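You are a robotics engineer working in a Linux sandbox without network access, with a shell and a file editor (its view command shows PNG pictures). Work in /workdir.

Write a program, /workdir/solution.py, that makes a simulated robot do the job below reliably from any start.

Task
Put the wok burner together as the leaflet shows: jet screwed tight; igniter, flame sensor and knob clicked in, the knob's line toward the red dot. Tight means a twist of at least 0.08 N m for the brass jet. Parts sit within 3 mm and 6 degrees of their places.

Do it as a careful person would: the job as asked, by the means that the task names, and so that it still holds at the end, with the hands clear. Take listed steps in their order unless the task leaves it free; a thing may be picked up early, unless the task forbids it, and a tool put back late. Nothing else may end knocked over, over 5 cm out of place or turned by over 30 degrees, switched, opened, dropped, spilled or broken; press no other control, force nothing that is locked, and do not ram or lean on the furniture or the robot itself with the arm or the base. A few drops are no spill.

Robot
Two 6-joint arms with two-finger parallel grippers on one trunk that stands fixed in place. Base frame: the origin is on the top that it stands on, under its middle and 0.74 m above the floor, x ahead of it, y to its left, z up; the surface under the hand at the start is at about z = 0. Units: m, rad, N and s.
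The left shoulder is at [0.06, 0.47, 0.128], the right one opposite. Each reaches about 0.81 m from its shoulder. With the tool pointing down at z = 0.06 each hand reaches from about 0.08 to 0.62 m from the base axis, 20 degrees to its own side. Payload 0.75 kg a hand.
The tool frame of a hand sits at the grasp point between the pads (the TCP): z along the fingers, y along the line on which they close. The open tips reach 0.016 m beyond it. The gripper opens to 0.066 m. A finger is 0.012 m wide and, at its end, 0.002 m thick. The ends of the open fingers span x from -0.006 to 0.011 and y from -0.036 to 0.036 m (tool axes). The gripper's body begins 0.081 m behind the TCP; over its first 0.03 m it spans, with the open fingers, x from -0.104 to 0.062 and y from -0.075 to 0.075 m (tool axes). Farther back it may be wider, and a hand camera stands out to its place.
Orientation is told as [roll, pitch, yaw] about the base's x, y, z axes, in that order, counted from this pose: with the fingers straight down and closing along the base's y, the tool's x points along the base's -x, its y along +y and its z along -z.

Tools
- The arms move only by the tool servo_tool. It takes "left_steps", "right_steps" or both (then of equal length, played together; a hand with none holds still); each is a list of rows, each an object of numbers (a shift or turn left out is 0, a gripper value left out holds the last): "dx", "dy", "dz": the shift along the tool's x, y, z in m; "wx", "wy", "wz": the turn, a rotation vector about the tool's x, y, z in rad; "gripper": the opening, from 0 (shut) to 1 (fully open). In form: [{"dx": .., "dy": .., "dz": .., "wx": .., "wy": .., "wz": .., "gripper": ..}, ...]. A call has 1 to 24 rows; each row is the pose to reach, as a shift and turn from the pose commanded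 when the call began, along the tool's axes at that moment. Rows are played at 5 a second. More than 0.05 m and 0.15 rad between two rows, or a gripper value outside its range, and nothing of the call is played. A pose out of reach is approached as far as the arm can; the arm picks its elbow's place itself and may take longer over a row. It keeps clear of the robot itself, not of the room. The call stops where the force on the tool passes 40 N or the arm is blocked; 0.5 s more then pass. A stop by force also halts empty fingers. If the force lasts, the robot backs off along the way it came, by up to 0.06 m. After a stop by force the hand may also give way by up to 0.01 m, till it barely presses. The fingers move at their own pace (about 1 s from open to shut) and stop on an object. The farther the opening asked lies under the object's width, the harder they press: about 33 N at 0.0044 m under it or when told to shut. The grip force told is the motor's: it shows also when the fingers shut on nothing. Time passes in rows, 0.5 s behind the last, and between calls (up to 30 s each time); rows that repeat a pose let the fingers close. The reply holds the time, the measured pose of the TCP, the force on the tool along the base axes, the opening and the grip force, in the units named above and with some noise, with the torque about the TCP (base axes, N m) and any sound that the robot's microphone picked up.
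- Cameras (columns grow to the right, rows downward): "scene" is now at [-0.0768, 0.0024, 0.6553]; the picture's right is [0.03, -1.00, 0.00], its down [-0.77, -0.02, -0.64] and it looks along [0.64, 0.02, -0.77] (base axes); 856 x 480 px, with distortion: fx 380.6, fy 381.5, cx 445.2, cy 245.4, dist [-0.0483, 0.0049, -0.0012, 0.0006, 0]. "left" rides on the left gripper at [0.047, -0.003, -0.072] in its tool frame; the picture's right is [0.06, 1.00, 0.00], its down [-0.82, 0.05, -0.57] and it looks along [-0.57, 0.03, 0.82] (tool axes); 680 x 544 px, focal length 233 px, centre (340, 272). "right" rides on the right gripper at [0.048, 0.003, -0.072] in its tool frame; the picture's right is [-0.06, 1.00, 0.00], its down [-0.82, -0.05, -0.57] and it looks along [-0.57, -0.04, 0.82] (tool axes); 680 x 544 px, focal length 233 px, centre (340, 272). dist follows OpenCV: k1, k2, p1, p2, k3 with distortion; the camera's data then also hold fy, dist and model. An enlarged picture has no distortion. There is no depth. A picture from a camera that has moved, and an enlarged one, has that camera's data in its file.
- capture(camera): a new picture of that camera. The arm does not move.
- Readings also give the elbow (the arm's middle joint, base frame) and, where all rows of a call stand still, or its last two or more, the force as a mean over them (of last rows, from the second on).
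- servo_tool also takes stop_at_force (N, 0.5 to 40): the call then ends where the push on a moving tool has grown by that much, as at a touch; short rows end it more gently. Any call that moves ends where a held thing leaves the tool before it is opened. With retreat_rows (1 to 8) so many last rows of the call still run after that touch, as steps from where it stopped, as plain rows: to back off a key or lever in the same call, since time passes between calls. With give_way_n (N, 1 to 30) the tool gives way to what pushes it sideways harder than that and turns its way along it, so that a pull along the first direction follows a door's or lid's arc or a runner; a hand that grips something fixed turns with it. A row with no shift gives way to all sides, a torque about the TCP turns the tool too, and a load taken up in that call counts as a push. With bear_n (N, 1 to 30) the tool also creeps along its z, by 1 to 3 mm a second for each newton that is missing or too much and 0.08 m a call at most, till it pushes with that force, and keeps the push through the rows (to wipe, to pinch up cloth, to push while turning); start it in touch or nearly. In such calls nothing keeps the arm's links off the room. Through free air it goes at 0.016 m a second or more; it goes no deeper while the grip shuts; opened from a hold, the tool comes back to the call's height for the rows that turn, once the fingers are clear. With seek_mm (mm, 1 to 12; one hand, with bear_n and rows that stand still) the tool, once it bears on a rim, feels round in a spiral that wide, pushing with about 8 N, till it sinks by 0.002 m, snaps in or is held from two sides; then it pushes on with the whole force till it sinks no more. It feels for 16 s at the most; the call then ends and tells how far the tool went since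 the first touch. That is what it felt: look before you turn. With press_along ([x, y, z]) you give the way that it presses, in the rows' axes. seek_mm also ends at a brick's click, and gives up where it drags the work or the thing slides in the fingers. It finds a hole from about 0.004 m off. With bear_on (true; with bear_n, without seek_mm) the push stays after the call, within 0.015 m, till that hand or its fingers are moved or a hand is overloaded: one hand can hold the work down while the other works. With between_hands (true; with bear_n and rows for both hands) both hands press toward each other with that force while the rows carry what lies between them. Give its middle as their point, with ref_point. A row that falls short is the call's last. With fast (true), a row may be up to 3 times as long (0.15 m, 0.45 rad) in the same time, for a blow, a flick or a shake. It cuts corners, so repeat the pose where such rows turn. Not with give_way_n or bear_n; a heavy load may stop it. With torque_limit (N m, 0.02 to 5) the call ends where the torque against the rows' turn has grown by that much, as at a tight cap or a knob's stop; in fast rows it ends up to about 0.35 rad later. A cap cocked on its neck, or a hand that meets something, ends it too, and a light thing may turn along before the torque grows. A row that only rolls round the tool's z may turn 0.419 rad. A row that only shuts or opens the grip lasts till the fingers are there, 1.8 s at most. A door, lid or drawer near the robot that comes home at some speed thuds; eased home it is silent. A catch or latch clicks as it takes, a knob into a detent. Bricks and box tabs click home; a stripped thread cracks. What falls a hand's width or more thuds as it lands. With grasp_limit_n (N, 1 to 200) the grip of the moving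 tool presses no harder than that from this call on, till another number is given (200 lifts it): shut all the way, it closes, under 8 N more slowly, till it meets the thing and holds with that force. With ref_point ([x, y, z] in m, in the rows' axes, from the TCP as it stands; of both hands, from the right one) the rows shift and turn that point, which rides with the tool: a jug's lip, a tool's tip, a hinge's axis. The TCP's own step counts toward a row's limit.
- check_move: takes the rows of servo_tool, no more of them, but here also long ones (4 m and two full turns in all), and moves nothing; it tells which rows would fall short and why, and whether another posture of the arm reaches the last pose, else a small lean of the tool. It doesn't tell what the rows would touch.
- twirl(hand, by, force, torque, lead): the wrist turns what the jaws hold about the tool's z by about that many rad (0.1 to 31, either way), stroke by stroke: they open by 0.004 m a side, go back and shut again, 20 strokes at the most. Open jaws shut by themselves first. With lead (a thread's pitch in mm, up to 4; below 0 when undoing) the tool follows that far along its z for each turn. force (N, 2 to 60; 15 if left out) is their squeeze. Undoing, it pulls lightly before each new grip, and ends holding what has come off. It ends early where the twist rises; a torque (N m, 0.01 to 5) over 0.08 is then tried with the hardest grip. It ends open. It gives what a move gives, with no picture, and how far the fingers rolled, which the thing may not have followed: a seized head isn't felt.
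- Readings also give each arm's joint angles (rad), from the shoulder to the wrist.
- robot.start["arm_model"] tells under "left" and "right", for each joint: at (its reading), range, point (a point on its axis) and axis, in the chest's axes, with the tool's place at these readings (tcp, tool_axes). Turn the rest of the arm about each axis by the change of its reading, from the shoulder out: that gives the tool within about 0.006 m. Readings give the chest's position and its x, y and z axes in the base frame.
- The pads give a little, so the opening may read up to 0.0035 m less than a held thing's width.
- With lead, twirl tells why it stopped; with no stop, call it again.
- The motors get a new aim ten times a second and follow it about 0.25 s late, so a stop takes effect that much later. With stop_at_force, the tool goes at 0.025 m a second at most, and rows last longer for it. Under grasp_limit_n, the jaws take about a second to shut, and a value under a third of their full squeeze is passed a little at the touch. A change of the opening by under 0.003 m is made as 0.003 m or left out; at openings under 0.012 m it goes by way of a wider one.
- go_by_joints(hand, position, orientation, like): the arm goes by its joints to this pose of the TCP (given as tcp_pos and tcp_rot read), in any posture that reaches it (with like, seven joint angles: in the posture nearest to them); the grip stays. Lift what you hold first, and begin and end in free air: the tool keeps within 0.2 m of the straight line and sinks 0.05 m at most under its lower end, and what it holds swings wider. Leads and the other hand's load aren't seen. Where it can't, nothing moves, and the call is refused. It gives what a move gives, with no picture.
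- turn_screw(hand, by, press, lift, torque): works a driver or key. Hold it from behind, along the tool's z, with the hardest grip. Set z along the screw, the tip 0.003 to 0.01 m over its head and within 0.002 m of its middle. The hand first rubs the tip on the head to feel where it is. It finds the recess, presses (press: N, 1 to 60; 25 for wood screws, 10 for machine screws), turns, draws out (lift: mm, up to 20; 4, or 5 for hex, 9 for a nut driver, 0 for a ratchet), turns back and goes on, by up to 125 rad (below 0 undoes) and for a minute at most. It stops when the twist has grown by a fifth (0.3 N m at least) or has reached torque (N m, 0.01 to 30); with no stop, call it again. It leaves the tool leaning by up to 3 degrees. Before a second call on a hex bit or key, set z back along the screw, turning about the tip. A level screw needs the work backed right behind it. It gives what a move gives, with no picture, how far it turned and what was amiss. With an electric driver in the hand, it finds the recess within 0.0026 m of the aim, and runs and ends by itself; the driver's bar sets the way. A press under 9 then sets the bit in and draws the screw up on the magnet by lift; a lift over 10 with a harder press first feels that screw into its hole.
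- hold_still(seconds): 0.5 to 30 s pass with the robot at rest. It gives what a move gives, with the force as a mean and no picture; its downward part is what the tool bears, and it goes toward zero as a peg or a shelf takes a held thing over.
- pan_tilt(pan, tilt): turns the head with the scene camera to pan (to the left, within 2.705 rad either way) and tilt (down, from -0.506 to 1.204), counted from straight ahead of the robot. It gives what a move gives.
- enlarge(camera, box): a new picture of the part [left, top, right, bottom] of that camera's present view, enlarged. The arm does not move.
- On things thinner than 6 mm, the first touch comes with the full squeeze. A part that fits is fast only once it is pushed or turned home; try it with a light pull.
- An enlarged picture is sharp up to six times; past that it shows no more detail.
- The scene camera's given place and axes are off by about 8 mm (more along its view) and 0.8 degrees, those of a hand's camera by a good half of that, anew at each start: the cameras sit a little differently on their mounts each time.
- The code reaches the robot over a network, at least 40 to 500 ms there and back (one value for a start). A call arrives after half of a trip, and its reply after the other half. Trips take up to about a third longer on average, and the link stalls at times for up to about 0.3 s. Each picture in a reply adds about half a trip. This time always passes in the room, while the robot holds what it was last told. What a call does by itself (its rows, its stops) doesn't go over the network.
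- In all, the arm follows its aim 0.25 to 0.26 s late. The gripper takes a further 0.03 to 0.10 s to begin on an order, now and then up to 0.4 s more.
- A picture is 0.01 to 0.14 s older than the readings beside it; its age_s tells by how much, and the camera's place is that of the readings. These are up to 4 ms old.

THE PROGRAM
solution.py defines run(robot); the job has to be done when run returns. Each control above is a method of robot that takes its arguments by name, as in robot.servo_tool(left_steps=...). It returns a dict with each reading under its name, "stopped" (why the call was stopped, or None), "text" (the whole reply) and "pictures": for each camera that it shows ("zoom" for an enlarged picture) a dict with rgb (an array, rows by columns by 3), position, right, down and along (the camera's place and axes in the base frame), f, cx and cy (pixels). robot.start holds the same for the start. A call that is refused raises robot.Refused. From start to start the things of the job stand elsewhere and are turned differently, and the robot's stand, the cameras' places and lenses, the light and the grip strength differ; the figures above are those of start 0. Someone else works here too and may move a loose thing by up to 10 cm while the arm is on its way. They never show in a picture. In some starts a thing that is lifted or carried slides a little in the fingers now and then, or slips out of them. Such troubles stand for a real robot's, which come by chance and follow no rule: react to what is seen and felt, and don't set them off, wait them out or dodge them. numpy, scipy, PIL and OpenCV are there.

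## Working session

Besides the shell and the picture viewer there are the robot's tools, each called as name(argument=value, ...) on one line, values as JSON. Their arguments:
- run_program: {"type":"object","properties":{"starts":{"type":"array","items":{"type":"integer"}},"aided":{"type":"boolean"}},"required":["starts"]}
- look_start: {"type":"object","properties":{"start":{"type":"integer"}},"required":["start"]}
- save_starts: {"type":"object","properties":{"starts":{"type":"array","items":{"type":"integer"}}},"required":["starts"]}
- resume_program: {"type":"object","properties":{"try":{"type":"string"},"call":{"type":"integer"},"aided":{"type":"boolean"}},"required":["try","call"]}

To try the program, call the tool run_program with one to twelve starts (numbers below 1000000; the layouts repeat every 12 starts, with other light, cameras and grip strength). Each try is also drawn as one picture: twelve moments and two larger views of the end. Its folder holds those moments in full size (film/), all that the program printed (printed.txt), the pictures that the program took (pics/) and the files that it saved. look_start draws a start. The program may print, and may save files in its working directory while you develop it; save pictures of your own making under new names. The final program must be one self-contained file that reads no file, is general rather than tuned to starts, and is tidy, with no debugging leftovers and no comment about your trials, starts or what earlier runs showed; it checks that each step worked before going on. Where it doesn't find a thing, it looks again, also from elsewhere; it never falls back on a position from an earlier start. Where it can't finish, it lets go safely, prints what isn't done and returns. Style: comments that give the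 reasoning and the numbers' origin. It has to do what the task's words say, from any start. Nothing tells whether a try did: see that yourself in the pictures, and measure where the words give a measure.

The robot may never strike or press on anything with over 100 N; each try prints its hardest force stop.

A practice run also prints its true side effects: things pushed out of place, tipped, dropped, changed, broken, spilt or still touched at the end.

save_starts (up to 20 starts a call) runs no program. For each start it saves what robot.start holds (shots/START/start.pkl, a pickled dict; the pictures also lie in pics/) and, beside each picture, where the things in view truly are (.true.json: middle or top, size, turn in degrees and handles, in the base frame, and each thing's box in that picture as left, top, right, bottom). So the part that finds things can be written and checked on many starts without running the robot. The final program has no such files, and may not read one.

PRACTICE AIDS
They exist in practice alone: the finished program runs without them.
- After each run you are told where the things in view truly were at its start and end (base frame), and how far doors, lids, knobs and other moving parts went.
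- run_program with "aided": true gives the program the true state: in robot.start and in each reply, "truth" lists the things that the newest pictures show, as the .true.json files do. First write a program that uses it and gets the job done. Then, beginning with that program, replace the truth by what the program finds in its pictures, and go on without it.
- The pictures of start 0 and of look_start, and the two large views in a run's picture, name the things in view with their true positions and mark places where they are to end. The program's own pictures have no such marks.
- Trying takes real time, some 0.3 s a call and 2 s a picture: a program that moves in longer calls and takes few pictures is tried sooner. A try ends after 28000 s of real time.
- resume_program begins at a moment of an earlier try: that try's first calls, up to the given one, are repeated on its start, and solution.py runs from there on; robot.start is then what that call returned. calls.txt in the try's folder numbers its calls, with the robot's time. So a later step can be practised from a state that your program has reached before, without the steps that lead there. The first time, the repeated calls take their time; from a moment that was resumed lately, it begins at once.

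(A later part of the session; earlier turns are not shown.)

```bash
cd /workdir && cat src/a_geom.py src/c_shapes.py
```

```text
import collections
import contextlib
import copy
import functools
import itertools
import re

import cv2
import numpy as np
from scipy import ndimage, sparse
from scipy.linalg import block_diag
from scipy.spatial import ConvexHull
from scipy.spatial.distance import cdist
from scipy.spatial.transform import Rotation

MM = 1e-3
DEG = np.pi / 180
X, Y, Z = np.eye(3)


# ----------------------------------------------------------------------------- poses
# A pose is a 4 x 4 matrix. A twist is a shift and a rotation vector, in that order.

def unit(v):
    v = np.asarray(v, float)
    return v / (np.linalg.norm(v, axis=-1, keepdims=True) + 1e-12)


def length(v):
    return float(np.linalg.norm(v))


def angle_between(a, b):
    return float(np.arccos(np.clip(unit(a) @ unit(b), -1, 1)))


def wrap(angle, period=2 * np.pi):
    return (angle + period / 2) % period - period / 2


def heading(angle):
    return np.array([np.cos(angle), np.sin(angle), 0.0])


def bearing(v):
    return float(np.arctan2(v[1], v[0]))


def turn(vector):
    return cv2.Rodrigues(np.asarray(vector, float))[0]


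def turn_vector(matrix):
    return Rotation.from_matrix(matrix).as_rotvec()


def turn_onto(a, b):
    """The smallest rotation that takes direction a to direction b."""
    axis = np.cross(a, b)
    if length(axis) < 1e-9:
        axis = np.cross(a, X if abs(a[0]) < 0.9 else Y)
    return turn(unit(axis) * angle_between(a, b))


def around(centre, radius):
    """Points on a ball: what an enlarged picture has to take in."""
    return centre + radius * unit(list(itertools.product((-1, 0, 1), repeat=3)))


def pose(position=(0, 0, 0), rotation=np.eye(3)):
    T = np.eye(4)
    T[:3, :3], T[:3, 3] = rotation, position
    return T


def inverse(T):
    return np.linalg.inv(T)


def carry(T, points):
    return np.asarray(points, float) @ T[:3, :3].T + T[:3, 3]


def shifted(T, shift):
    return pose(shift) @ T


def levelled(T, height):
    return pose(np.r_[T[:2, 3], height], turn(bearing(T[:3, 0]) * Z))


def motion(twist, pivot):
    """The rigid motion that turns about pivot and then shifts."""
    R = turn(twist[3:])
    return pose(pivot - R @ pivot + twist[:3], R)


def twist_of(M, pivot):
    return np.r_[carry(M, pivot) - pivot, turn_vector(M[:3, :3])]


def twist_between(A, B):
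    return twist_of(B @ inverse(A), A[:3, 3])


def blend(A, B, share):
    return motion(share * twist_between(A, B), A[:3, 3]) @ A


# ----------------------------------------------------------------------------- solids
# Every thing is a few turned or flat-faced solids. A solid tells which of its edges can
# show from a point of view, and where it cuts a ray; that is all that the vision needs.

CREASE = np.cos(25 * DEG)   # faces that meet more flatly than this show no edge


class Turned:
    """A solid of revolution. The profile (radius, height; mm) runs counter-clockwise."""

    def __init__(self, profile, at=(0, 0)):
        self.a = np.array(profile, float) * MM
        self.b = np.roll(self.a, -1, axis=0)
        self.at = np.r_[at, 0] * MM
        self.normal = unit((self.b - self.a)[:, ::-1] * [1, -1])
        radius, low, high = self.a[:, 0].max(), self.a[:, 1].min(), self.a[:, 1].max()
        self.middle = self.at + Z * (low + high) / 2
        self.reach = np.hypot(radius, (high - low) / 2)

    def edges(self, eye, spacing):
        """Lists (points, tangents, outward); outward is zero except on the outline."""
        eye = eye - self.at
        found = []
        for (r, z), end, before, after in zip(self.a, self.b, np.roll(self.normal, 1, 0),
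                                              self.normal):
            if r > 0:
                angles = np.linspace(0, 2 * np.pi, max(10, int(2 * np.pi * r / spacing)), False)
                radial = np.c_[np.cos(angles), np.sin(angles), 0 * angles]
                sight = np.c_[radial @ eye - r, np.full(len(angles), eye[2] - z)]
                one, two = sight @ before > 0, sight @ after > 0
                outline = (one != two) & (before[0] * after[1] > before[1] * after[0])
                keep = outline | (one & two & (before @ after < CREASE))
                out = (radial * (before + after)[0] + Z * (before + after)[1]) * outline[:, None]
                tangent = radial[:, [1, 0, 2]] * [-1, 1, 0]
                found.append(((self.at + r * radial + z * Z)[keep], tangent[keep], out[keep]))
            if abs(after[0]) > 0.2 and r + end[0] > 0:
                # The two lines along which the sight grazes a cylinder or cone.
                cosine = (r - after[1] / after[0] * (eye[2] - z)) / (length(eye[:2]) + 1e-9)
                count = int(length(end - (r, z)) / spacing + 0.5)
                if abs(cosine) < 1 and count:
                    share = (np.arange(count)[:, None] + 0.5) / count
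                    for side in (1, -1):
                        radial = heading(bearing(eye) + side * np.arccos(cosine))
                        p, q = r * radial + z * Z, end[0] * radial + end[1] * Z
                        found.append((self.at + p + share * (q - p), unit(q - p) + 0 * share,
                                      after[0] * radial + after[1] * Z + 0 * share))
        return found

    def cut(self, origins, rays):
        """How far along each ray its first crossing of the surface lies (inf: none)."""
        o, d = (origins - self.at)[:, :, None], rays[:, :, None]
        (r0, z0), (r1, z1) = self.a.T, self.b.T
        level = z0 == z1
        with np.errstate(all="ignore"):
            t = (z0[level] - o[:, 2]) / d[:, 2]
            r = np.hypot(o[:, 0] + t * d[:, 0], o[:, 1] + t * d[:, 1])
            cuts = [np.where((t > 0) & ((r - r0[level]) * (r - r1[level]) <= 0), t, np.inf)]
            r0, z0, r1, z1 = (v[~level & (r0 + r1 > 0)] for v in (r0, z0, r1, z1))
            slope = (r1 - r0) / (z1 - z0)
            start, rate = r0 + slope * (o[:, 2] - z0), slope * d[:, 2]
            a = d[:, 0] ** 2 + d[:, 1] ** 2 - rate ** 2
            b = o[:, 0] * d[:, 0] + o[:, 1] * d[:, 1] - start * rate
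            root = np.sqrt(b * b - a * (o[:, 0] ** 2 + o[:, 1] ** 2 - start ** 2))
            for t in ((-b - root) / a, (-b + root) / a):
                z = o[:, 2] + t * d[:, 2]
                cuts.append(np.where((t > 0) & ((z - z0) * (z - z1) <= 0), t, np.inf))
        return np.hstack(cuts).min(1)

    def distance(self, points):
        """Distance from the surface, below zero inside."""
        p = points - self.at
        p = np.c_[np.hypot(p[:, 0], p[:, 1]), p[:, 2]][:, None] - self.a
        side = self.b - self.a
        share = np.clip((p * side).sum(2) / (side * side).sum(1), 0, 1)
        gaps = np.linalg.norm(p - share[..., None] * side, axis=2)
        spans = (p[..., 1] >= 0) != (p[..., 1] >= side[:, 1])
        before = (p[..., 0] * side[:, 1] < p[..., 1] * side[:, 0]) == (side[:, 1] > 0)
        inside = (spans & before).sum(1) % 2
        return gaps[:, self.a[:, 0] + self.b[:, 0] > 0].min(1) * (1 - 2 * inside)

    def surface(self, spacing):
        circles = []
        for a, b in zip(self.a, self.b):
            for r, z in np.linspace(a, b, int(length(b - a) / spacing) + 1, False):
                angles = np.linspace(0, 2 * np.pi, int(2 * np.pi * r / spacing) + 4, False)
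                if r > 0:
                    circles.append(np.c_[r * np.cos(angles), r * np.sin(angles), z + 0 * angles])
        return np.vstack(circles) + self.at


class Block:
    """The convex hull of some corners (mm)."""

    def __init__(self, corners, creases=True):
        self.corners = np.array(corners, float) * MM
        hull = ConvexHull(self.corners)
        self.planes = np.unique(hull.equations.round(7), axis=0)
        self.middle = self.corners.mean(0)
        self.reach = np.linalg.norm(self.corners - self.middle, axis=1).max()
        self.triangles = self.corners[hull.simplices]
        self.lines = []
        for i, neighbours in enumerate(hull.neighbors):
            for k, j in enumerate(neighbours):
                one, two = hull.equations[[i, j], :3]
                if i < j and one @ two < 0.99999:
                    p, q = self.corners[np.delete(hull.simplices[i], k)]
                    self.lines.append((p, q, one, two, creases and one @ two < CREASE))

    def edges(self, eye, spacing):
        found = []
        for p, q, one, two, sharp in self.lines:
            facing = int(one @ (eye - p) > 0) + int(two @ (eye - p) > 0)
            count = int(length(q - p) / spacing + 0.5)
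            if count and (facing == 1 or (facing == 2 and sharp)):
                share = (np.arange(count)[:, None] + 0.5) / count
                found.append((p + share * (q - p), unit(q - p) + 0 * share,
                              (one + two) * (facing == 1) + 0 * share))
        return found

    def cut(self, origins, rays):
        rate = rays @ self.planes[:, :3].T + 1e-15
        t = -(origins @ self.planes[:, :3].T + self.planes[:, 3]) / rate
        enter = np.where(rate < 0, t, 0).max(1).clip(0)
        leave = np.where(rate > 0, t, np.inf).min(1)
        return np.where(enter < leave, enter, np.inf)

    def distance(self, points):
        return (points @ self.planes[:, :3].T + self.planes[:, 3]).max(1)

    def surface(self, spacing):
        points = [self.corners]
        points += [np.linspace(p, q, int(length(q - p) / spacing) + 2) for p, q, *_ in self.lines]
        for triangle in self.triangles:
            n = int(np.ptp(triangle, axis=0).max() / spacing) + 1
            shares = [(i, j, n - i - j) for i in range(n + 1) for j in range(n + 1 - i)]
            points.append(np.array(shares) @ triangle / n)
        points = np.vstack(points)
        first = np.unique((points / spacing).round(), axis=0, return_index=True)[1]
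        return points[np.union1d(first, np.arange(len(self.corners)))]


def box(xs, ys, zs, angle=0.0, **kind):
    return Block(np.array(list(itertools.product(xs, ys, zs))) @ turn(angle * Z).T, **kind)


class Body:
    """Solids that move as one, and where they are."""

    def __init__(self, solids, T=None, spacing=1.5 * MM):
        self.solids, self.T, self.spacing = solids, T, spacing
        self.middles = np.array([solid.middle for solid in solids])
        self.reaches = np.array([solid.reach for solid in solids])

    def at(self, T):
        twin = copy.copy(self)
        twin.T = T
        return twin

    def surface(self, spacing):
        return np.vstack([solid.surface(spacing) for solid in self.solids])

    def edges(self, eye):
        eye = carry(inverse(self.T), eye)
        found = [e for solid in self.solids for e in solid.edges(eye, self.spacing)]
        points, tangents, outward = (np.vstack(column) for column in zip(*found))
        R = self.T[:3, :3]
        return carry(self.T, points), tangents @ R.T, outward @ R.T

    def cut(self, origins, rays):
        """For unit rays: the distance to the first surface."""
        origins, rays = carry(inverse(self.T), origins) + 0 * rays, rays @ self.T[:3, :3]
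        along = (self.middles @ rays.T - (origins * rays).sum(1)).clip(0)
        passes = cdist(self.middles, origins, "sqeuclidean") - along ** 2
        near = passes <= 1.01 * self.reaches[:, None] ** 2
        first = np.full(len(rays), np.inf)
        for k in np.flatnonzero(near.any(1)):
            some = near[k]
            first[some] = np.minimum(first[some], self.solids[k].cut(origins[some], rays[some]))
        return first

    def distance(self, points, limit):
        """Distance of each point from the body, as far as it is under the limit."""
        points = carry(inverse(self.T), points)
        near = cdist(self.middles, points) < self.reaches[:, None] + limit
        least = np.full(len(points), limit)
        for k in np.flatnonzero(near.any(1)):
            some = near[k]
            least[some] = np.minimum(least[some], self.solids[k].distance(points[some]))
        return least


def first_cut(bodies, origins, rays):
    return np.min([body.cut(origins, rays) for body in bodies], axis=0)


def distances(bodies, points, limit=0.05):
    return np.min([body.distance(points, limit) for body in bodies], axis=0)


# ----------------------------------------------------------------------------- the kit
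# Sizes in this section are in mm and were measured on the kit. The burner's frame has its
# origin on the steel top under the jet, x away from the knob and z up.

def ring(inner, outer, height, lead):
    """A ring whose bore is chamfered at both ends."""
    return Turned([(outer, 0), (outer, height), (inner + lead, height), (inner, height - lead),
                   (inner, lead), (inner + lead, 0)])


def peg(radius, low, high, at=(0, 0)):
    return Turned([(0, low), (radius, low), (radius, high), (0, high)], at)


def slot(y, zs, angle=0.0):
    """The four walls that take the post of a pan support."""
    walls = ((12.4, 16.1), (-9, 9)), ((-15.6, 15.6), (5.3, 9))
    return [box(SLOT_R + side * np.array(xs), y + side * np.array(ys), zs, angle, creases=False)
            for xs, ys in walls for side in (1, -1)]


def place(x, y, z, angle=0.0):
    return pose(rotation=turn(angle * Z)) @ pose(np.array([x, y, z]) * MM)


SPINDLE_X, DOT_X, PIN_Y, SLOT_R, BOARD, TABLE = -115, -84, 69, 108, -45, -57
SLOT_ANGLES = np.array([135, 45, -45, -135]) * DEG
RACK_YS = (-190, -250, -310, -370)
SLOTS = [place(SLOT_R, 0, 0, angle) for angle in SLOT_ANGLES]
RACKS = [place(SLOT_R, y, BOARD) for y in RACK_YS]
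# The red dot, the collar and stud in the middle, the spindle, two sockets and four slots.
FITTINGS = [
    peg(3.8, 0, 0.1, (DOT_X, 0)),
    Turned([(15.8, 0), (20.8, 0), (20.8, 5.1), (19.3, 6.6), (15.8, 6.6)]),
    Turned([(0, 0), (7.9, 0), (7.9, 3.7), (2.9, 3.7), (2.9, 11), (1.9, 12), (0, 12)]),
    Turned([(0, 0), (8.1, 0), (8.1, 4.2), (7, 5.2), (2.9, 5.2), (2.9, 17.6), (1.7, 18.8),
            (0, 18.8)], (SPINDLE_X, 0)),
    *(Turned([(3, 0), (8, 0), (8, 13.7), (3.9, 13.7), (3, 12.6)], (0, y)) for y in (PIN_Y, -PIN_Y)),
    *(wall for angle in SLOT_ANGLES for wall in slot(0, (0, 17.3), angle))]
# The burner's base; the board under it and the table.
BASE = box((-150, 125), (-125, 125), (BOARD, 0))
TOPS = [Block([(x, side * y, z) for x, y in ((-183, 426), (-179, 430), (152, 430), (156, 426))
               for side in (1, -1) for z in (TABLE, BOARD)]),
        box((-600, 400), (-620, 620), (-100, TABLE))]
# On the board: the supports' racks, two holders and the bezel's rails.
STANDS = [*(wall for y in RACK_YS for wall in slot(y, (BOARD, BOARD + 13.5))),
          *(peg(9, BOARD, BOARD + 14, (-132, y)) for y in (-250, -310)),
          *(box((-67, -17), (y - 3, y + 3), (BOARD, BOARD + 8)) for y in (-363, -387))]
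# Out of bounds: the room of the leaflet behind the base, and all beyond the table's edges.
BOUNDS = [Block([(x, y, z) for y in (-270, 255)
                 for x, z in ((174, TABLE), (340, TABLE), (340, 270), (220, 270))]),
          box((400, 500), (-660, 660), (TABLE, 270)),
          *(box((-200, 500), (side * 660, side * 760), (TABLE, 270)) for side in (1, -1))]


class Part(Body):
    """A loose part. Its frame has the origin in the middle of its foot.

    seats: where it belongs, in the burner's frame. depth: how far it slides into its seat.
    holds: where fingers can take it, each (middle, width, ways, bites), with the hand's yaws
    in degrees and how far the tips may reach past that middle. marks: what shows its turn,
    which repeats folds times (0: it is round). rests: the tilts at which it lies still.
    """

    def __init__(self, name, colour, solids, seats, depth, holds, marks=(), folds=0,
                 rests=(0, 180), reversible=False, fastening=None):
        super().__init__(list(solids) + list(marks))
        self.name, self.colour, self.seats, self.holds = name, colour, seats, holds
        self.depth, self.folds, self.rests = depth * MM, folds, np.array(rests) * DEG
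        self.reversible, self.fastening = reversible, fastening
        self.slack = 5 * MM * bool(fastening)       # how proud it may stand till it is fastened
        self.marks = Body(marks, spacing=MM) if marks else None
        self.skin = self.surface(4 * MM)
        self.middle = (self.skin.min(0) + self.skin.max(0)) / 2
        self.radius = np.linalg.norm(self.skin - self.middle, axis=1).max()
        self.spacing = float(np.clip(self.radius / 20, 0.8 * MM, 2 * MM))
        self.outline = Body(solids, spacing=2 * self.spacing)
        self.sure = False       # whether T was seen clearly, or is a guess
        self.seat, self.fast = None, False      # the seat that it has been seen in; fastened?

    @property
    def centre(self):
        return carry(self.T, self.middle)

    def sample(self, count):
        return self.skin[np.linspace(0, len(self.skin) - 1, count).astype(int)]

    def about(self, centre, R):
        return pose(centre - R @ self.middle, R)


def kit():
    """The parts in the leaflet's order."""
    pin = [Turned([(0, 0), (2, 0), (3, 1), (3, 12.1), (6, 12.1), (6, 31), (5, 32), (1.9, 32),
                   (1.9, 41), (1, 41.8), (0, 41.8)])]
    pin_holds = [((0, 0, 22), 12, [0], (3.5, 2, 0.6)), *(((0, 0, z), 12, [0], [2]) for z in (15, 29))]
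    support = [box((-11.6, 11.6), (-5, 5), (0, 65), creases=False),
               Block([(x, y, z) for y in (-5, 5) for x, z in (
                   (11.6, 65), (11.6, 77.3), (-61.2, 77.3), (-61.2, 69.4), (-32, 65))], False)]
    return [
        Part("jet", "brass",
             [Turned([(3.6, 0), (8.9, 0), (8.9, 13), (8, 13), (4, 17), (0, 17), (0, 10), (3, 10),
                      (3, 0.6)])],
             [place(0, 0, 3.6)], 8.4, [((0, 0, 7.5), 17.6, [0], (3.5, 1.5))], rests=(0, 90, 180),
             fastening="thread"),
        Part("igniter", "white", pin, [place(0, PIN_Y, 1.1)], 12.7, pin_holds, rests=[90],
             fastening="click"),
        Part("flame sensor", "copper", pin, [place(0, -PIN_Y, 1.1)], 12.7, pin_holds, rests=[90],
             fastening="click"),
        Part("mixing tube", "grey", [ring(21.1, 26, 26, 1)], [place(0, 0, 0)], 7,
             [((0, 0, 16), 52, [0], [6])], rests=(0, 90), reversible=True),
        Part("burner head", "grey",
             [Turned([(10.8, 0), (19.5, 0), (20.5, 1), (20.5, 7), (26.1, 7), (26.1, 13),
                      (15.1, 13), (15.1, 22.2), (14, 23.4), (10.8, 23.4)]),
              Turned([(37.8, 7), (56, 7), (56, 13), (42.4, 13), (42.4, 17.6),
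                      (41.2, 18.8), (37.8, 18.8)])],
             [place(0, 0, 19)], 7, [((0, 0, 19), 30.2, range(0, 120, 15), (4, 2.5))], folds=3,
             marks=[box((-37.7, -25.8), (-4.9, 4.9), (7.5, 12.2), k * 120 * DEG) for k in range(3)]),
        Part("flame ring", "brass", [ring(43, 56, 13, 1)], [place(0, 0, 32)], 6,
             [((0, 49.5, 10), 13, (0, 180), (3, 1.5))], rests=[0], reversible=True),
        Part("cover ring", "black",
             [Turned([(38, 0), (41, 0), (42.3, 1), (42.3, 5.8), (58, 5.8), (58, 9.9), (56, 11.9),
                      (40, 11.9), (38, 9.9)])],
             [place(0, 0, 39.2)], 6, [((0, 48, 8), 20, (0, 180), [5])]),
        Part("crown", "brass", [ring(15.3, 21, 18, 1)], [place(0, 0, 32)], 10.5,
             [((0, 0, 12), 42, [0], (5, 3))], rests=(0, 90),
             reversible=True),
        Part("centre disc", "black",
             [Turned([(0, 0), (13.8, 0), (14.8, 1), (14.8, 5), (23, 5), (23, 10.2), (20.8, 12.4),
                      (0, 13.7)])],
             [place(0, 0, 45)], 5, [((0, 0, 7.5), 46, [0], (4.5, 3))]),
        *(Part("pan support", "black", support, SLOTS, 17.5,
               [((-6, 0, 68), 10, (0, 180), [8]), ((0, 0, 48), 23.2, (90, -90), [5])], folds=1) for _ in SLOTS),
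        Part("bezel", "green", [ring(8.4, 23, 5, 0.7)], [place(SPINDLE_X, 0, 0)], 19,
             [((0, 0, 3), 46, [0], (1.8, 0.8, -0.3))], rests=[0], reversible=True),
        Part("knob", "black",
             [Turned([(3, 0), (17, 0), (17, 20), (15, 22), (0, 22), (0, 15), (3, 15)])],
             [place(SPINDLE_X, 0, 5.2)], 14, [((0, 0, 12), 34, range(0, 360, 15), [6])], folds=1,
             marks=[box((1.5, 15), (-1.5, 1.5), (22, 22.2))], rests=(0, 90, 180), fastening="click")]


# The hand's frame has its origin midway between the fingertips and the axes of the tool.
OPEN = 0.066
# Sections of a finger: z, x from and to, y from and to (counted from the tip's inner face).
FINGER_END = (0, -4.9, 4.9, -0.2, 1.4), (-45, -23.5, 15.5, 5.1, 16.8)
FINGER_PAD = (1, -6, 6, 0, 1.6), (-12, -9.9, 7.7, 1.2, 5.5)     # as felt: 1 mm more than is seen
FINGER_ROOT = ((-42, -23.5, 16, 4, 18), (-62, -32, 29, 4, 28), (-75, -32, 29, 5, 29),
               (-97, -23, 21, 5, 29))
# The fingers' rail, the two cameras and the wrist, with a little to spare.
PALM = [box((-34, 26), (-76, 76), (-124, -94)), box((20, 62), (-13, 13), (-101, -76)),
        box((-108, -52), (-23, 23), (-158, -106)), box((-54, 22), (-24, 24), (-245, -120))]
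# The room around an arm's foot that the robot keeps the hands out of, from the shoulder.
FOOT = Turned([(0, -128), (107, -128), (107, -28), (78, 40), (0, 40)])
MAST = peg(90, 0, 600, (-110, 0))       # and that around the head's mast, in the base frame


@functools.lru_cache(None)
def finger_pair(sections, gap_mm):
    return [Block([(x, side * (gap_mm / 2 + y), z) for z, x0, x1, y0, y1 in sections
                   for x in (x0, x1) for y in (y0, y1)], False) for side in (1, -1)]


def fingers(gap):
    return [piece for sections in (FINGER_END, FINGER_ROOT)
            for piece in finger_pair(sections, round(gap / MM))]


@functools.lru_cache(None)
def hand_cloud(gap_mm):
    """Points all over the hand, closest together at the fingers' ends."""
    return np.vstack([Body(finger_pair(FINGER_END, gap_mm)).surface(5 * MM),
                      Body(finger_pair(FINGER_PAD, gap_mm)).surface(3 * MM),
                      Body(finger_pair(FINGER_ROOT, gap_mm) + PALM).surface(16 * MM)])
```

```bash
cd /workdir && cat src/h_work.py
```

```text
# ----------------------------------------------------------------------------- the job

STROKE = 2.6        # the wrist turns this far to both sides of its middle, rad
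TIGHT = 0.08        # N m, from the task


class Job:
    def __init__(self, robot):
        self.robot, self.arms = robot, [Arm(robot, name) for name in ("left", "right")]
        self.eyes, self.bench, self.planner = Eyes(robot, self.arms), None, None

    # -- getting about

    @staticmethod
    def parking(arm):
        """High before its own shoulder, an arm is clear of the work and of the head's view,
        and its camera faces the middle of the table."""
        return pose(arm.chain.shoulder + (0.23, -arm.side * 0.07, 0.21),
                    tool_axes(-arm.side * 75 * DEG, 36 * DEG))

    def park(self, arm):
        if not arm.parked:
            arm.follow(self.planner.route(arm, self.parking(arm), arm.gap))
            arm.parked = True

    def travel(self, arm, T, gap=None):
        """One arm works at a time, so they cannot meet."""
        for other in self.arms:
            if other is not arm:
                self.park(other)
        arm.parked = False
        arm.follow(self.planner.route(arm, T, max(gap or 0, arm.gap)), gap)

    def prepare(self):
        for arm in self.arms:
            arm.jump(arm.solve(self.parking(arm)))
            arm.parked = True
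        self.look_around()
        self.planner = Planner(self.bench, self.arms, self.eyes.head[:3, 3])
        for arm in self.arms:
            self.calibrate(arm)

    def calibrate(self, arm):
        """Looks at the burner from postures that differ in every joint, the first ones high
        enough for an arm that is some 30 mm from where it reads."""
        found = 0
        for k, (spot, yaw, lean) in enumerate((
                ((-0.03, 0.06, 0.13), -45, 23), ((-0.04, 0.24, 0.13), -75, 54),
                ((-0.2, 0.14, 0.08), -20, 25), ((-0.09, 0.08, 0.07), 20, 0),
                ((-0.09, 0.08, 0.07), -80, 0))):
            H = pose(self.bench.burner[:3, 3] + np.multiply(spot, (1, arm.side, 1)),
                     tool_axes(arm.side * yaw * DEG, lean * DEG))
            self.travel(arm, H)
            arm.step(arm.q + (-1) ** k * 2 * RUN_UP * [1, 1, -1, 1, 1, 1])      # shows the friction
            view = arm.view()
            if k == 0:
                self.eyes.find_fingers(arm, [view, arm.lens.frame])
                view.T = arm.pose @ arm.eye
            found += self.eyes.find_hand(arm, [view])
        if found < 3:
            raise Trouble(f"the {arm.name} camera does not show the burner")

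    def look_around(self):
        """Someone may have moved things since the last look."""
        for arm in self.arms:
            self.park(arm)
        views = self.eyes.overview()
        self.bench = self.eyes.bench
        self.eyes.survey([part for part in self.bench.parts if part.seat is None], views,
                         self.eyes.head_view)

    def peer_at(self, points, part):
        arm, H = self.planner.lookout(points, part)
        self.travel(arm, H, OPEN)
        return arm

    def seek(self, part):
        """Looks with the head, then with the hands behind what hides things from it. A guess
        gets a close look from a safe height before a hand goes near it."""
        table = [(x, side * y, BOARD) for x, y in ((150, 330), (0, 60), (-170, 250), (0, 480))
                 for side in (-1, 1)]
        for spot in [None] * 3 + table + [None] * 2:
            try:
                if spot is None:
                    self.look_around()
                else:
                    middle = carry(self.bench.burner, np.array(spot) * MM + 0.08 * Z)
                    arm = self.peer_at(around(middle, MM), part)
                    self.eyes.survey([part], [arm.view()], arm.view)
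                if part.T is not None and not part.sure:
                    self.eyes.inspect(self.peer_at(carry(part.T, part.sample(30)), part), part, 4 * MM)
                if part.T is not None:
                    return
            except Trouble as trouble:
                print(f"{trouble}; looking on")
                self.eyes.refute(part)
                self.recover()
        raise Lost(f"the {part.name} is nowhere to be seen")

    # -- handling a part

    def take(self, part, seat, shunned):
        """Picks the part up, and tells where it is to go next."""
        for _ in range(3):
            leg = self.planner.leg(part, seat, shunned)
            arm, G, part.T = leg.arm, leg.grip.G, leg.start
            shunned.append(part.T @ G)
            self.travel(arm, part.T @ G @ pose(-BACK * Z), leg.grip.gaps[0])
            self.eyes.inspect(arm, part, 3.5 * MM)
            shift, angle = misfit(part, part.T, leg.start)
            if shift < 8 * MM and angle < 8 * DEG:
                break
            shunned.pop()
        else:
            raise Trouble(f"the {part.name} seems to lie differently at each look")
        arm.move(part.T @ G @ pose(-18 * MM * Z))
        before = part.T
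        self.eyes.inspect(arm, part, 1.2 * MM)
        shift, angle = misfit(part, part.T, before)
        if shift > 6 * MM or angle > 12 * DEG:
            raise Trouble(f"the {part.name} lies differently from close by")
        H = part.T @ G
        arm.move(H)
        within = np.array([1, 1, 0]) * (0.6 * MM + (arm.gap - leg.grip.width) / 8) + 1.2 * MM * Z
        if length((arm.pose - H)[:3, 3] / within) > 1:
            arm.approach(H, -12 * MM * H[:3, 2], within, 2)
        arm.jaws(0)
        if not -5 * MM < arm.gap - leg.grip.width < 2.5 * MM:
            raise Trouble(f"the fingers shut to {arm.gap / MM:.0f} mm on the {part.name}")
        # Shutting centres the part between the fingers; the other ways it stays as it lay.
        G = inverse(part.T) @ arm.pose
        G[:3, 3] -= G[:3, 1] * (G[:3, 1] @ (G - leg.grip.G)[:3, 3])
        arm.part, arm.grip = part, leg.grip._replace(G=G)
        return leg

    def bring(self, part, seat, shunned):
        """Carries the part one leg of its way. If it won't go there, it is put back."""
        leg = self.take(part, seat, shunned)
        arm, origin, lift = leg.arm, leg.arm.pose, (part.depth + ABOVE) * Z
        arm.feel(shifted(origin, lift), 8 * MM)
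        for _ in range(3):
            try:
                self.put(part, leg)
                shunned.pop()
                return
            except Trouble as trouble:
                if arm.part is None:
                    raise
                print(f"{trouble}; trying again")
                self.back_off(arm, lift)
        self.travel(arm, shifted(origin, lift))
        arm.approach(shifted(origin, lift - 12 * MM * Z), 5 * MM * Z, (MM, MM, 2 * MM))
        arm.feel(origin)
        self.let_go(arm, leg.grip.gaps[0])

    @staticmethod
    def hand_over(leg, height):
        """The hand's pose that has the part, as it sits in the fingers now, above its goal."""
        arm, goal = leg.arm, leg.goal.T
        if not arm.part.folds:
            R = (goal @ leg.grip.G @ inverse(arm.grip.G))[:3, :3]
            goal = pose(goal[:3, 3], turn_onto(R[:, 2], goal[:3, 2]) @ R)
        return shifted(goal @ arm.grip.G, height * Z)

    def put(self, part, leg):
        arm = leg.arm
        guided = leg.final or part.name == "pan support"
        rim = part.depth if guided else 0.0
        self.travel(arm, self.hand_over(leg, rim + ABOVE))
        self.eyes.measure(arm, part, 1.5 * MM, 3 * DEG)
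        arm.clicked = False
        if guided:
            self.insert(part, leg)
        else:
            arm.move(self.hand_over(leg, 4 * MM))
            arm.feel(self.hand_over(leg, -0.5 * MM))
        self.let_go(arm, leg.grip.gaps[1])
        part.fast = arm.clicked and part.fastening == "click"
        if leg.final:
            self.check(arm, part, leg.goal, part.slack)
        else:
            part.T = leg.goal.T

    @staticmethod
    def is_in(part, seat, slack):
        """Whether the part is in its seat, or at most slack above it. The bounds are two
        thirds of the task's 3 mm and 6 degrees; the rest is for the cameras' error."""
        proud = np.clip((part.T - seat.T)[2, 3], 0, slack)
        shift, angle = misfit(part, part.T, shifted(seat.T, proud * Z))
        return shift < 2 * MM and angle < 4 * DEG

    def check(self, arm, part, seat, slack=0.0):
        self.eyes.measure(arm, part, MM, 2 * DEG)
        if not self.is_in(part, seat, slack):
            raise Trouble(f"the {part.name} does not sit right")

    def insert(self, part, leg):
        """Lines the part up just over its seat and lowers it. The lead-ins forgive about
        1 mm; after a miss, the aim goes round the seen place in steps of that size."""
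        arm = leg.arm
        for attempt in range(5):
            aside = heading(2.4 * attempt) * max(attempt - 1, 0) ** 0.5 * 0.8 * MM
            for _ in range(3):
                arm.approach(shifted(self.hand_over(leg, part.depth + 3 * MM), aside), 5 * MM * Z,
                             (0.5 * MM, 0.5 * MM, 2 * MM))
                self.eyes.measure(arm, part, 0.7 * MM, 1.5 * DEG)
                if length((part.T - leg.goal.T)[:2, 3] - aside[:2]) < 0.8 * MM and (
                        misfit(part, part.T, leg.goal.T)[1] < 2 * DEG):
                    break
            arm.feel(shifted(self.hand_over(leg, -3 * MM), aside), 3 * MM)
            proud = (arm.pose @ inverse(arm.grip.G) - leg.goal.T)[2, 3]
            if proud < max(part.slack, 1.5 * MM):
                return
            arm.feel(self.hand_over(leg, part.depth + 7 * MM), 4 * MM)
            self.eyes.measure(arm, part, MM, 3 * DEG)
        raise Trouble(f"the {part.name} does not go in")

    def let_go(self, arm, gap):
        arm.part.T = arm.pose @ inverse(arm.grip.G)
        arm.part = arm.grip = None
        arm.jaws(gap)
        self.back_off(arm, -BACK * arm.pose[:3, 2])

    @staticmethod
    def back_off(arm, way):
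        for share in (1, 0.6, 0.3):
            goal = shifted(arm.pose, share * way)
            if arm.reaches([goal]):
                arm.move(goal)
                return

    # -- fastening

    def stand_over(self, part, seat, height, gap):
        """Brings the handier arm over a part, its fingers straight down with their tips at
        that height over the seat. Gives the arm and the hand's pose in the seat's frame."""
        def hand(arm):
            return pose(seat.T[:3, 3], tool_axes(bearing(seat.T[:3, 3] - arm.chain.shoulder)))

        arm = min(self.arms, key=lambda arm: arm.chain.discomfort(
            arm.joints_for([shifted(hand(arm), height * Z)]), 0)[0])
        self.travel(arm, shifted(hand(arm), height * Z), gap)
        self.eyes.measure(arm, part, MM, 2 * DEG)
        return arm, hand(arm)

    def screw(self, part, seat):
        """Turns the jet in with the wrist alone. A full grip slips on it at 0.12 to 0.25 N m,
        which is over the twist that is asked for and spares the thread."""
        arm, H = self.stand_over(part, seat, 28 * MM, 30 * MM)
        H = H @ pose(-carry(inverse(arm.pose), arm.roll_axis()))
        arm.approach(shifted(H, 6 * MM * Z), 5 * MM * Z, (0.6 * MM, 0.6 * MM, MM))
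        start = arm.rolled(arm.q, -STROKE)
        for _ in range(10):
            arm.step(start)
            arm.jaws(0, 30)
            # The reading scatters by 0.03 N m. A stop soon after a fresh grip is no chance.
            tight = arm.roll(STROKE, TIGHT + 0.03) and abs(arm.q - start)[5] < 1.2
            arm.jaws(30 * MM)
            if tight:
                break
        arm.step(arm.rolled(start, 0))
        arm.move(shifted(arm.pose, 30 * MM * Z))
        self.check(arm, part, seat)
        if not tight or (part.T - seat.T)[2, 3] > 0.8 * MM:
            raise Trouble(f"the {part.name} is not tight")

    def press(self, part, seat):
        """Presses with the fingertips, as the part would slide in a grip. They stand on the
        knob's top, or on a pin's shoulder to both sides of its electrode."""
        top = part.skin[np.hypot(*part.skin[:, :2].T) > 4 * MM, 2].max()
        arm, H = self.stand_over(part, seat, top + 25 * MM, 5.5 * MM)
        arm.approach(shifted(H, (top + 16 * MM) * Z), 5 * MM * Z, (0.6 * MM, 0.6 * MM, 2 * MM))
        arm.clicked, hard = False, False
        arm.feel(shifted(H, (top + MM) * Z))
        try:
            for force in range(6, 40, 4):
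                if not arm.clicked:
                    arm.push(-force * Z)
        except Stopped:
            hard = force > 20       # at the robot's limit of 40 N, friction included
        arm.push(0 * Z)
        arm.move(shifted(H, (top + 30 * MM) * Z))
        self.check(arm, part, seat)
        # Without a click it has to be down already: a loose pin stands 1.2 mm proud.
        if not (arm.clicked or (hard and (part.T - seat.T)[2, 3] < 0.6 * MM)):
            raise Trouble(f"the {part.name} does not click")

    def recover(self):
        """Frees the hands. What is still held is lowered onto whatever lies under it."""
        for arm in self.arms:
            if arm.part:
                skin = carry(arm.pose @ inverse(arm.grip.G), arm.part.skin)
                drop = (skin[:, 2] - self.bench.heights(skin, arm.part)).min()
                with contextlib.suppress(Trouble):
                    arm.feel(shifted(arm.pose, -np.clip(drop, 0, 0.2) * Z), 5 * MM)
            with contextlib.suppress(Trouble):
                if arm.part:
                    self.let_go(arm, arm.grip.gaps[1])
                elif not arm.parked:
                    arm.jaws(arm.gap + 5 * MM)
                    self.back_off(arm, -20 * MM * arm.pose[:3, 2])

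    def install(self, part):
        seat, shunned = self.bench.free(part, part.seats)[0], []
        for attempt in range(12):
            try:
                if part.T is None or attempt == 0:
                    self.seek(part)
                if not self.is_in(part, seat, part.slack):
                    self.bring(part, seat, shunned)
                    continue
                if part.fastening and not part.fast:
                    {"thread": self.screw, "click": self.press}[part.fastening](part, seat)
                part.seat, part.fast = seat, True
                return
            except Trouble as trouble:
                print(f"{trouble}; trying again")
                self.recover()
        raise Lost(f"the {part.name} could not be fitted")

    def work(self):
        self.prepare()
        for part in self.bench.parts:
            self.install(part)
        for arm in self.arms:
            self.park(arm)
```

```bash
cd /workdir && cat src/e_find.py
```

```text
# ----------------------------------------------------------------------------- finding parts

# Brightness, red over green and green over blue (logarithms): the middle and the spread of
# each paint, wide enough for daylight, lamplight and shade.
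COLOURS = {"brass": ((4.55, 0.22, 0.6), (0.45, 0.2, 0.2)),
           "copper": ((4.85, 0.42, 0.4), (0.45, 0.17, 0.25)),
           "white": ((5.35, 0, 0), (0.28, 0.12, 0.12)),
           "grey": ((4.75, 0.08, 0.08), (0.35, 0.12, 0.12)),
           "black": ((4.2, -0.05, -0.08), (0.5, 0.13, 0.16)),
           "green": ((4.95, -0.37, -0.05), (0.45, 0.2, 0.17)),
           "red": ((4.7, 1, -0.05), (0.5, 0.3, 0.3))}
# Shares of a part's edges that show: wood grain and clutter give under 0.4, the wrong part
# up to 0.6.
CLEAR, SURE, FAINT = 0.62, 0.55, 0.3
PAINT = 0.3                 # what the right colour counts beside them
UPRIGHT = 0.03              # decides between upright and upside down where both fit alike


def tones(logs):
    return logs @ np.array([[1 / 3, 1, 0], [1 / 3, -1, 1], [1 / 3, 0, -1]], np.float32)


def likeness(values, middle, width):
    return np.exp(-0.5 * (((values - middle) / width) ** 2).sum(-1))


def paint_match(views, part, blockers):
    """How much of the part's visible surface has the part's colour."""
    found = [0.0]
    for view in views:
        rays = unit(carry(part.T, part.middle + 0.9 * (part.skin - part.middle)) - view.eye)
        depth = part.cut(view.eye, rays)
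        free = depth < first_cut(blockers, view.eye, rays)
        points = view.eye + rays[free] * depth[free, None]
        u, v = view.project(points[view.shows(points)])[0].round().astype(int).T
        found += list(likeness(tones(view.level(0)[v, u]), *COLOURS[part.colour]))
    return float(np.mean(found))


def credible(support, views, part, blockers):
    """Clear edges are enough, since glossy paint mirrors its surroundings; faint ones
    need the right colour too."""
    return support + min(paint_match(views, part, blockers), SURE - FAINT) > SURE + 0.05


class Chart:
    """Views from one place, laid flat as a map of the table, for the search by colour."""

    CELL = 2 * MM

    def __init__(self, views, tops):
        self.views, self.eye = views, views[0].eye
        x, y = np.mgrid[0.02:0.74:self.CELL, -0.7:0.74:self.CELL]
        self.points = np.dstack([x, y, tops.T[2, 3] + (BOARD + 8) * MM + 0 * x]).astype(np.float32)
        self.tones, seen = np.zeros_like(self.points), np.zeros(x.shape, bool)
        for view in views:
            u, v = (view.project(self.points)[0] / 2).astype(np.float32).transpose(2, 0, 1)
            shown = view.shows(self.points)
            self.tones[shown] = tones(cv2.remap(view.level(1), u, v, cv2.INTER_LINEAR)[shown])
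            seen |= shown
        rays = unit(self.points - self.eye).reshape(-1, 3)
        heights = self.eye[2] + rays[:, 2] * tops.cut(self.eye, rays) - tops.T[2, 3]
        heights = (heights.reshape(x.shape) / MM).round()
        # A spot is odd where it differs from the surface that belongs there: the steel, the
        # base's sides, the board, the table, or the dark plates under the arms.
        plates = (x < 0.165) & (abs(abs(y) - 0.46) < 0.105)
        surfaces = [(heights == 0, 5), ((heights < 0) & (heights > BOARD), 5), (heights == BOARD, 5),
                    ((heights == TABLE) & ~plates, 13), (plates & (y > 0), 13), (plates & (y < 0), 13)]
        self.odd = (seen & (heights >= TABLE)).astype(np.float32)
        for area, doubt in surfaces:
            if (area & seen).any():
                near = ndimage.maximum_filter(area, doubt)
                self.odd[near] *= 1 - self.plainness(area & seen)[near]

    def plainness(self, area):
        """How like its surface each spot is. Shade is followed by a mean over some 30 mm
        that leaves out what stands out."""
        ground = np.median(self.tones[area], axis=0)
        for _ in range(3):
            weights = area * (likeness(self.tones, ground, (0.2, 0.04, 0.07)) + 1e-3)
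            sums = np.dstack([self.tones * weights[..., None], weights]).astype(np.float32)
            sums = cv2.blur(cv2.blur(sums, (31, 31)), (31, 31))
            ground = sums[..., :3] / (sums[..., 3:] + 1e-9)
        return likeness(self.tones, ground, (0.25, 0.05, 0.08))

    def spots(self, colour, inner, outer, blockers, count):
        """Rays to the likeliest patches of that colour with the shape of that ring or disc."""
        patches = self.odd * likeness(self.tones, *COLOURS[colour])
        known = patches > 0.05
        known[known] = np.isfinite(first_cut(blockers, self.eye, unit(self.points[known] - self.eye)))
        patches[ndimage.binary_dilation(known)] = 0
        half = int(outer / self.CELL) + 9
        x, y = self.CELL * np.mgrid[-half:half + 1, -half:half + 1]
        radii, sectors = np.hypot(x, y), (np.arctan2(y, x) % np.pi * 6 / np.pi).astype(int)
        on, *around = (cv2.filter2D(patches, -1, area / area.sum()) for area in (
            (radii >= inner) & (radii <= outer),
            *((radii > outer + 8 * MM) & (sectors == k) for k in range(6))))
        # A stripe, such as the board's edge, goes on to both sides; a part does not.
        merit = cv2.GaussianBlur(on - 0.9 * np.max(around, axis=0), (0, 0), 1.5)
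        peaks = np.nonzero((merit == ndimage.maximum_filter(merit, 9)) & (merit > 0.02))
        best = np.argsort(-merit[peaks])[:count]
        return list(zip(merit[peaks][best], unit(self.points[peaks][best] - self.eye)))


def leaning(tilts, step):
    """Rotations that tip a part by each tilt in all directions, about a step apart."""
    return [turn(way * Z) @ turn(tilt * Y) for tilt in tilts
            for way in np.linspace(0, 2 * np.pi, int(2 * np.pi * np.sin(tilt) / step) + 1, False)]


def attitudes(part):
    """How a part may lie: at rest, or leaning on something as high as the board."""
    if part.name == "pan support":
        return [turn(way * Z) @ turn(side * X) for way in np.arange(0, 360, 6) * DEG
                for side in (np.pi / 2, -np.pi / 2)]
    step = min(4 * MM / part.radius, 15 * DEG)
    leans = np.arange(0, min(17 * MM / part.radius, 46 * DEG), step)
    tilts = np.unique((part.rests[:, None] + np.r_[leans, -leans]).clip(0, np.pi))
    return leaning(tilts, step)


def spin_marks(views, part, T, blockers):
    """Turns a part about its axis to where its spokes or its line show."""
    def merit(angle):
        marks = part.marks.at(T @ pose(rotation=turn(angle * Z)))
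        traces = [Trace(view, [marks], [part.outline.at(T), *blockers], T[:3, 3]) for view in views]
        return sum(len(trace.points) * (trace.scores(np.zeros((1, 6)), MM)[0] - 0.2)
                   for trace in traces if len(trace.points))
    return T @ pose(rotation=turn(Z * max(np.arange(0, 360 / part.folds, 5) * DEG, key=merit)))


class Sighting:
    """A part fitted to some views, starting from pose T that is off by about shift and tilt."""

    def __init__(self, views, part, T, blockers, shift, tilt, spun=False):
        centre = carry(T, part.middle)
        unsure = spread(shift, tilt, tilt if part.folds and not spun else 1e-4, T[:3, :3])
        grain = float(np.clip(max(shift, tilt * part.radius) / 2, 0.7 * MM, 2 * MM))
        model = part.outline if spun else part
        fit = Fit(views, [model.at(T)], blockers, centre, unsure, grain)
        if spun:
            T = spin_marks(views, part, fit.M @ T, blockers)
            fit = Fit(views, [part.at(T)], blockers, carry(T, part.middle),
                      spread(shift, tilt, 5 * DEG, T[:3, :3]), MM, search=False)
        self.T, self.support, self.paint = fit.M @ T, fit.support, None
        # Few edges agree by chance more easily than many.
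        self.merit = fit.support * fit.count / (fit.count + 6) + UPRIGHT * self.T[2, 2]


def guesses(view, part, centre, blockers):
    """Rough poses of the part near a point, one for each attitude, the likeliest first."""
    reach = np.clip(part.radius, 15 * MM, 22 * MM)     # a half hidden patch lies off the middle
    steps = np.arange(-reach, reach, 1.2 * MM)
    across = turn_onto(Z, unit(centre - view.eye))[:, :2]
    shifts = np.array(list(itertools.product(steps, steps))) @ across.T
    shifts = shifts[np.linalg.norm(shifts, axis=1) < reach]
    moves = view.project(centre + shifts)[0] - view.project(centre)[0]
    near = centre + (part.skin - part.middle) * 1.2
    hiding = [body for body in blockers if isinstance(body, Part)
              and np.isfinite(body.cut(near, unit(view.eye - near))).any()]
    paint, tried = likeness(tones(view.level(1)), *COLOURS[part.colour]).astype(np.float32), []
    for R in attitudes(part):
        T = part.about(centre, R)
        trace = Trace(view, [part.outline.at(T)], hiding, centre)
        if len(trace.points):
            pixels = np.float32(view.project(carry(T, part.sample(20)))[0][:, None] + moves)
            scores = (trace.scores(np.c_[shifts, 0 * shifts], 1.5 * MM, 80) + UPRIGHT * R[2, 2]
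                      + PAINT * cv2.remap(paint, pixels / 2, None, cv2.INTER_NEAREST).mean(0)
                      - 0.2 * (shifts ** 2).sum(1) / reach ** 2)
            tried.append((scores.max(), shifted(T, shifts[scores.argmax()])))
    return [T for _, T in sorted(tried, key=lambda entry: -entry[0])]


class Place(collections.namedtuple("Place", "body local")):
    """A pose that goes along with a body."""

    @property
    def T(self):
        return self.body.T @ self.local


class Bench:
    """What is known of the burner, of the furniture around it and of the parts."""

    def __init__(self, burner, shoulders):
        self.parts = kit()
        self.fittings, self.tops = Body(FITTINGS, burner), Body([BASE, *TOPS], burner)
        self.stands, self.bounds = Body(STANDS, burner), Body(BOUNDS, burner)
        self.feet = [Body([FOOT], pose(shoulder)) for shoulder in shoulders]
        self.mast = Body([MAST], pose())

    @property
    def burner(self):
        return self.fittings.T

    def move_burner(self, T):
        """The burner stands loose on the board, and takes along what is on it."""
        M = levelled(T, self.burner[2, 3]) @ inverse(self.burner)
        for body in [self.fittings] + [part for part in self.things()[2:] if self.on_burner(part.centre)]:
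            body.T = M @ body.T
        base = Block(carry(inverse(self.tops.T) @ self.burner, BASE.corners) / MM)
        self.tops = Body([base, *TOPS], self.tops.T)

    def on_burner(self, point):
        return BASE.distance(carry(inverse(self.burner), [point]) * [1, 1, 0] - MM * Z)[0] < 0

    def things(self, but=None):
        """All that stands on the tops."""
        return [self.fittings, self.stands] + [
            part for part in self.parts if part is not but and part.T is not None]

    def solids(self, but=None):
        return [self.tops, *self.things(but)]

    def obstacles(self, but=None):
        return [*self.things(but), self.bounds, *self.feet, self.mast]

    def free(self, part, seats, racks=()):
        """Those of some seats on the burner and racks on the board that no other part is in."""
        taken = [other.T[:3, 3] for other in self.things(part)[2:] if other.name == part.name]
        places = [Place(self.stands, T) for T in racks] + [Place(self.fittings, T) for T in seats]
        return [place for place in places
                if all(length(place.T[:3, 3] - foot) > 20 * MM for foot in taken)]

    def grounded(self, part, T, eye):
        """Slides a part along the line of sight till it rests on something, as one picture
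        tells its direction far better than its distance. None if it could not lie so."""
        bearers = [self.tops, self.fittings, self.stands] + [
            other for other in self.parts if other.seat is not None]
        skin = carry(T, part.sample(300))
        shifts = np.arange(-24, 24, 0.8)[:, None] * MM * unit(carry(T, part.middle) - eye)
        room = distances(bearers, (skin + shifts[:, None]).reshape(-1, 3), 4 * MM)
        room = room.reshape(len(shifts), -1)
        # Of two touches the farther one counts: a part may lie tucked behind an edge.
        best = (abs(room.min(1)) - 0.08 * MM * np.arange(len(shifts))).argmin()
        feet = skin[room[best] < 3 * MM] - carry(T, part.middle)
        ways = np.array([heading(k * 30 * DEG) for k in range(12)])
        if abs(room[best].min()) < 1.5 * MM and (feet @ ways.T).max(0).min() > -4 * MM:
            return shifted(T, shifts[best])
        return None

    def heights(self, points, but=None):
        """How high whatever stands under these points reaches."""
        above = np.atleast_2d(points) * [1, 1, 0] + 0.3 * Z
        return 0.3 - first_cut(self.solids(but), above, 0 * above - Z)

    def level_around(self, part, centre):
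        around = [centre + share * part.radius * heading(k * 22.5 * DEG)
                  for k in range(16) for share in (0.5, 1.1)]
        return np.ptp(self.heights(around, part).clip(-1)) < 2 * MM

    def settled(self, part, T, eye):
        """Like grounded; and with nothing to lean on, the part lies at rest."""
        centre, tilt = carry(T, part.middle), angle_between(T[:3, 2], Z)
        if part.name != "pan support" and self.level_around(part, centre):
            rest = min(part.rests, key=lambda rest: abs(rest - tilt))
            axis = np.sin(rest) * heading(bearing(T[:3, 2])) + np.cos(rest) * Z
            T = part.about(centre, turn_onto(T[:3, 2], axis) @ T[:3, :3])
        return self.grounded(part, T, eye)

    def recognise(self, view, part, centre, blockers):
        """The best sighting of the part near a point, in a pose in which it could lie."""
        sightings, axes = [], []
        for T in guesses(view, part, centre, blockers)[:30]:
            T = self.settled(part, T, view.eye) if len(sightings) < 4 else None
            if T is not None and all(angle_between(T[:3, 2], a) > 2 * MM / part.radius for a in axes):
                seen = Sighting([view], part, T, blockers, 2 * MM, 3 * MM / part.radius,
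                                bool(part.marks))
                axes += [T[:3, 2], seen.T[:3, 2]]
                seen.T = self.settled(part, seen.T, view.eye)
                if seen.T is not None:
                    seen.paint = paint_match([view], part.at(seen.T), blockers)
                    sightings.append(seen)
        return max(sightings, key=lambda seen: seen.merit + PAINT * seen.paint, default=None)

    def search(self, chart, part, hiders, closer):
        """Sightings of the part at the chart's patches of its colour, the likeliest first.
        closer gives an enlarged view of some points."""
        blockers, found = self.solids(part) + hiders, []
        radii = np.linalg.norm(part.skin[:, :2] - part.middle[:2], axis=1)
        spots = chart.spots(part.colour, radii.min() - 4 * MM, max(radii.max(), 8 * MM),
                            [*self.things(part), self.bounds, *self.feet, *hiders], 6)
        for patch, ray in spots:
            ground = self.tops.cut(chart.eye, ray[None])[0]
            if np.isinf(ground) or (found and patch < 0.6 * spots[0][0]):
                continue
            centre = chart.eye + ray * (ground + 9 * MM / ray[2])
            view = closer(around(centre, part.radius + 25 * MM))
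            seen = self.recognise(view, part, centre, blockers)
            if seen and seen.merit > FAINT and seen.paint > 0.1 and distances(
                    self.things(part), carry(seen.T, part.skin), MM).min() > -3 * MM:
                found.append((seen.merit + PAINT * (2 * patch + seen.paint), seen))
        return [seen for _, seen in sorted(found, key=lambda entry: -entry[0])]
```

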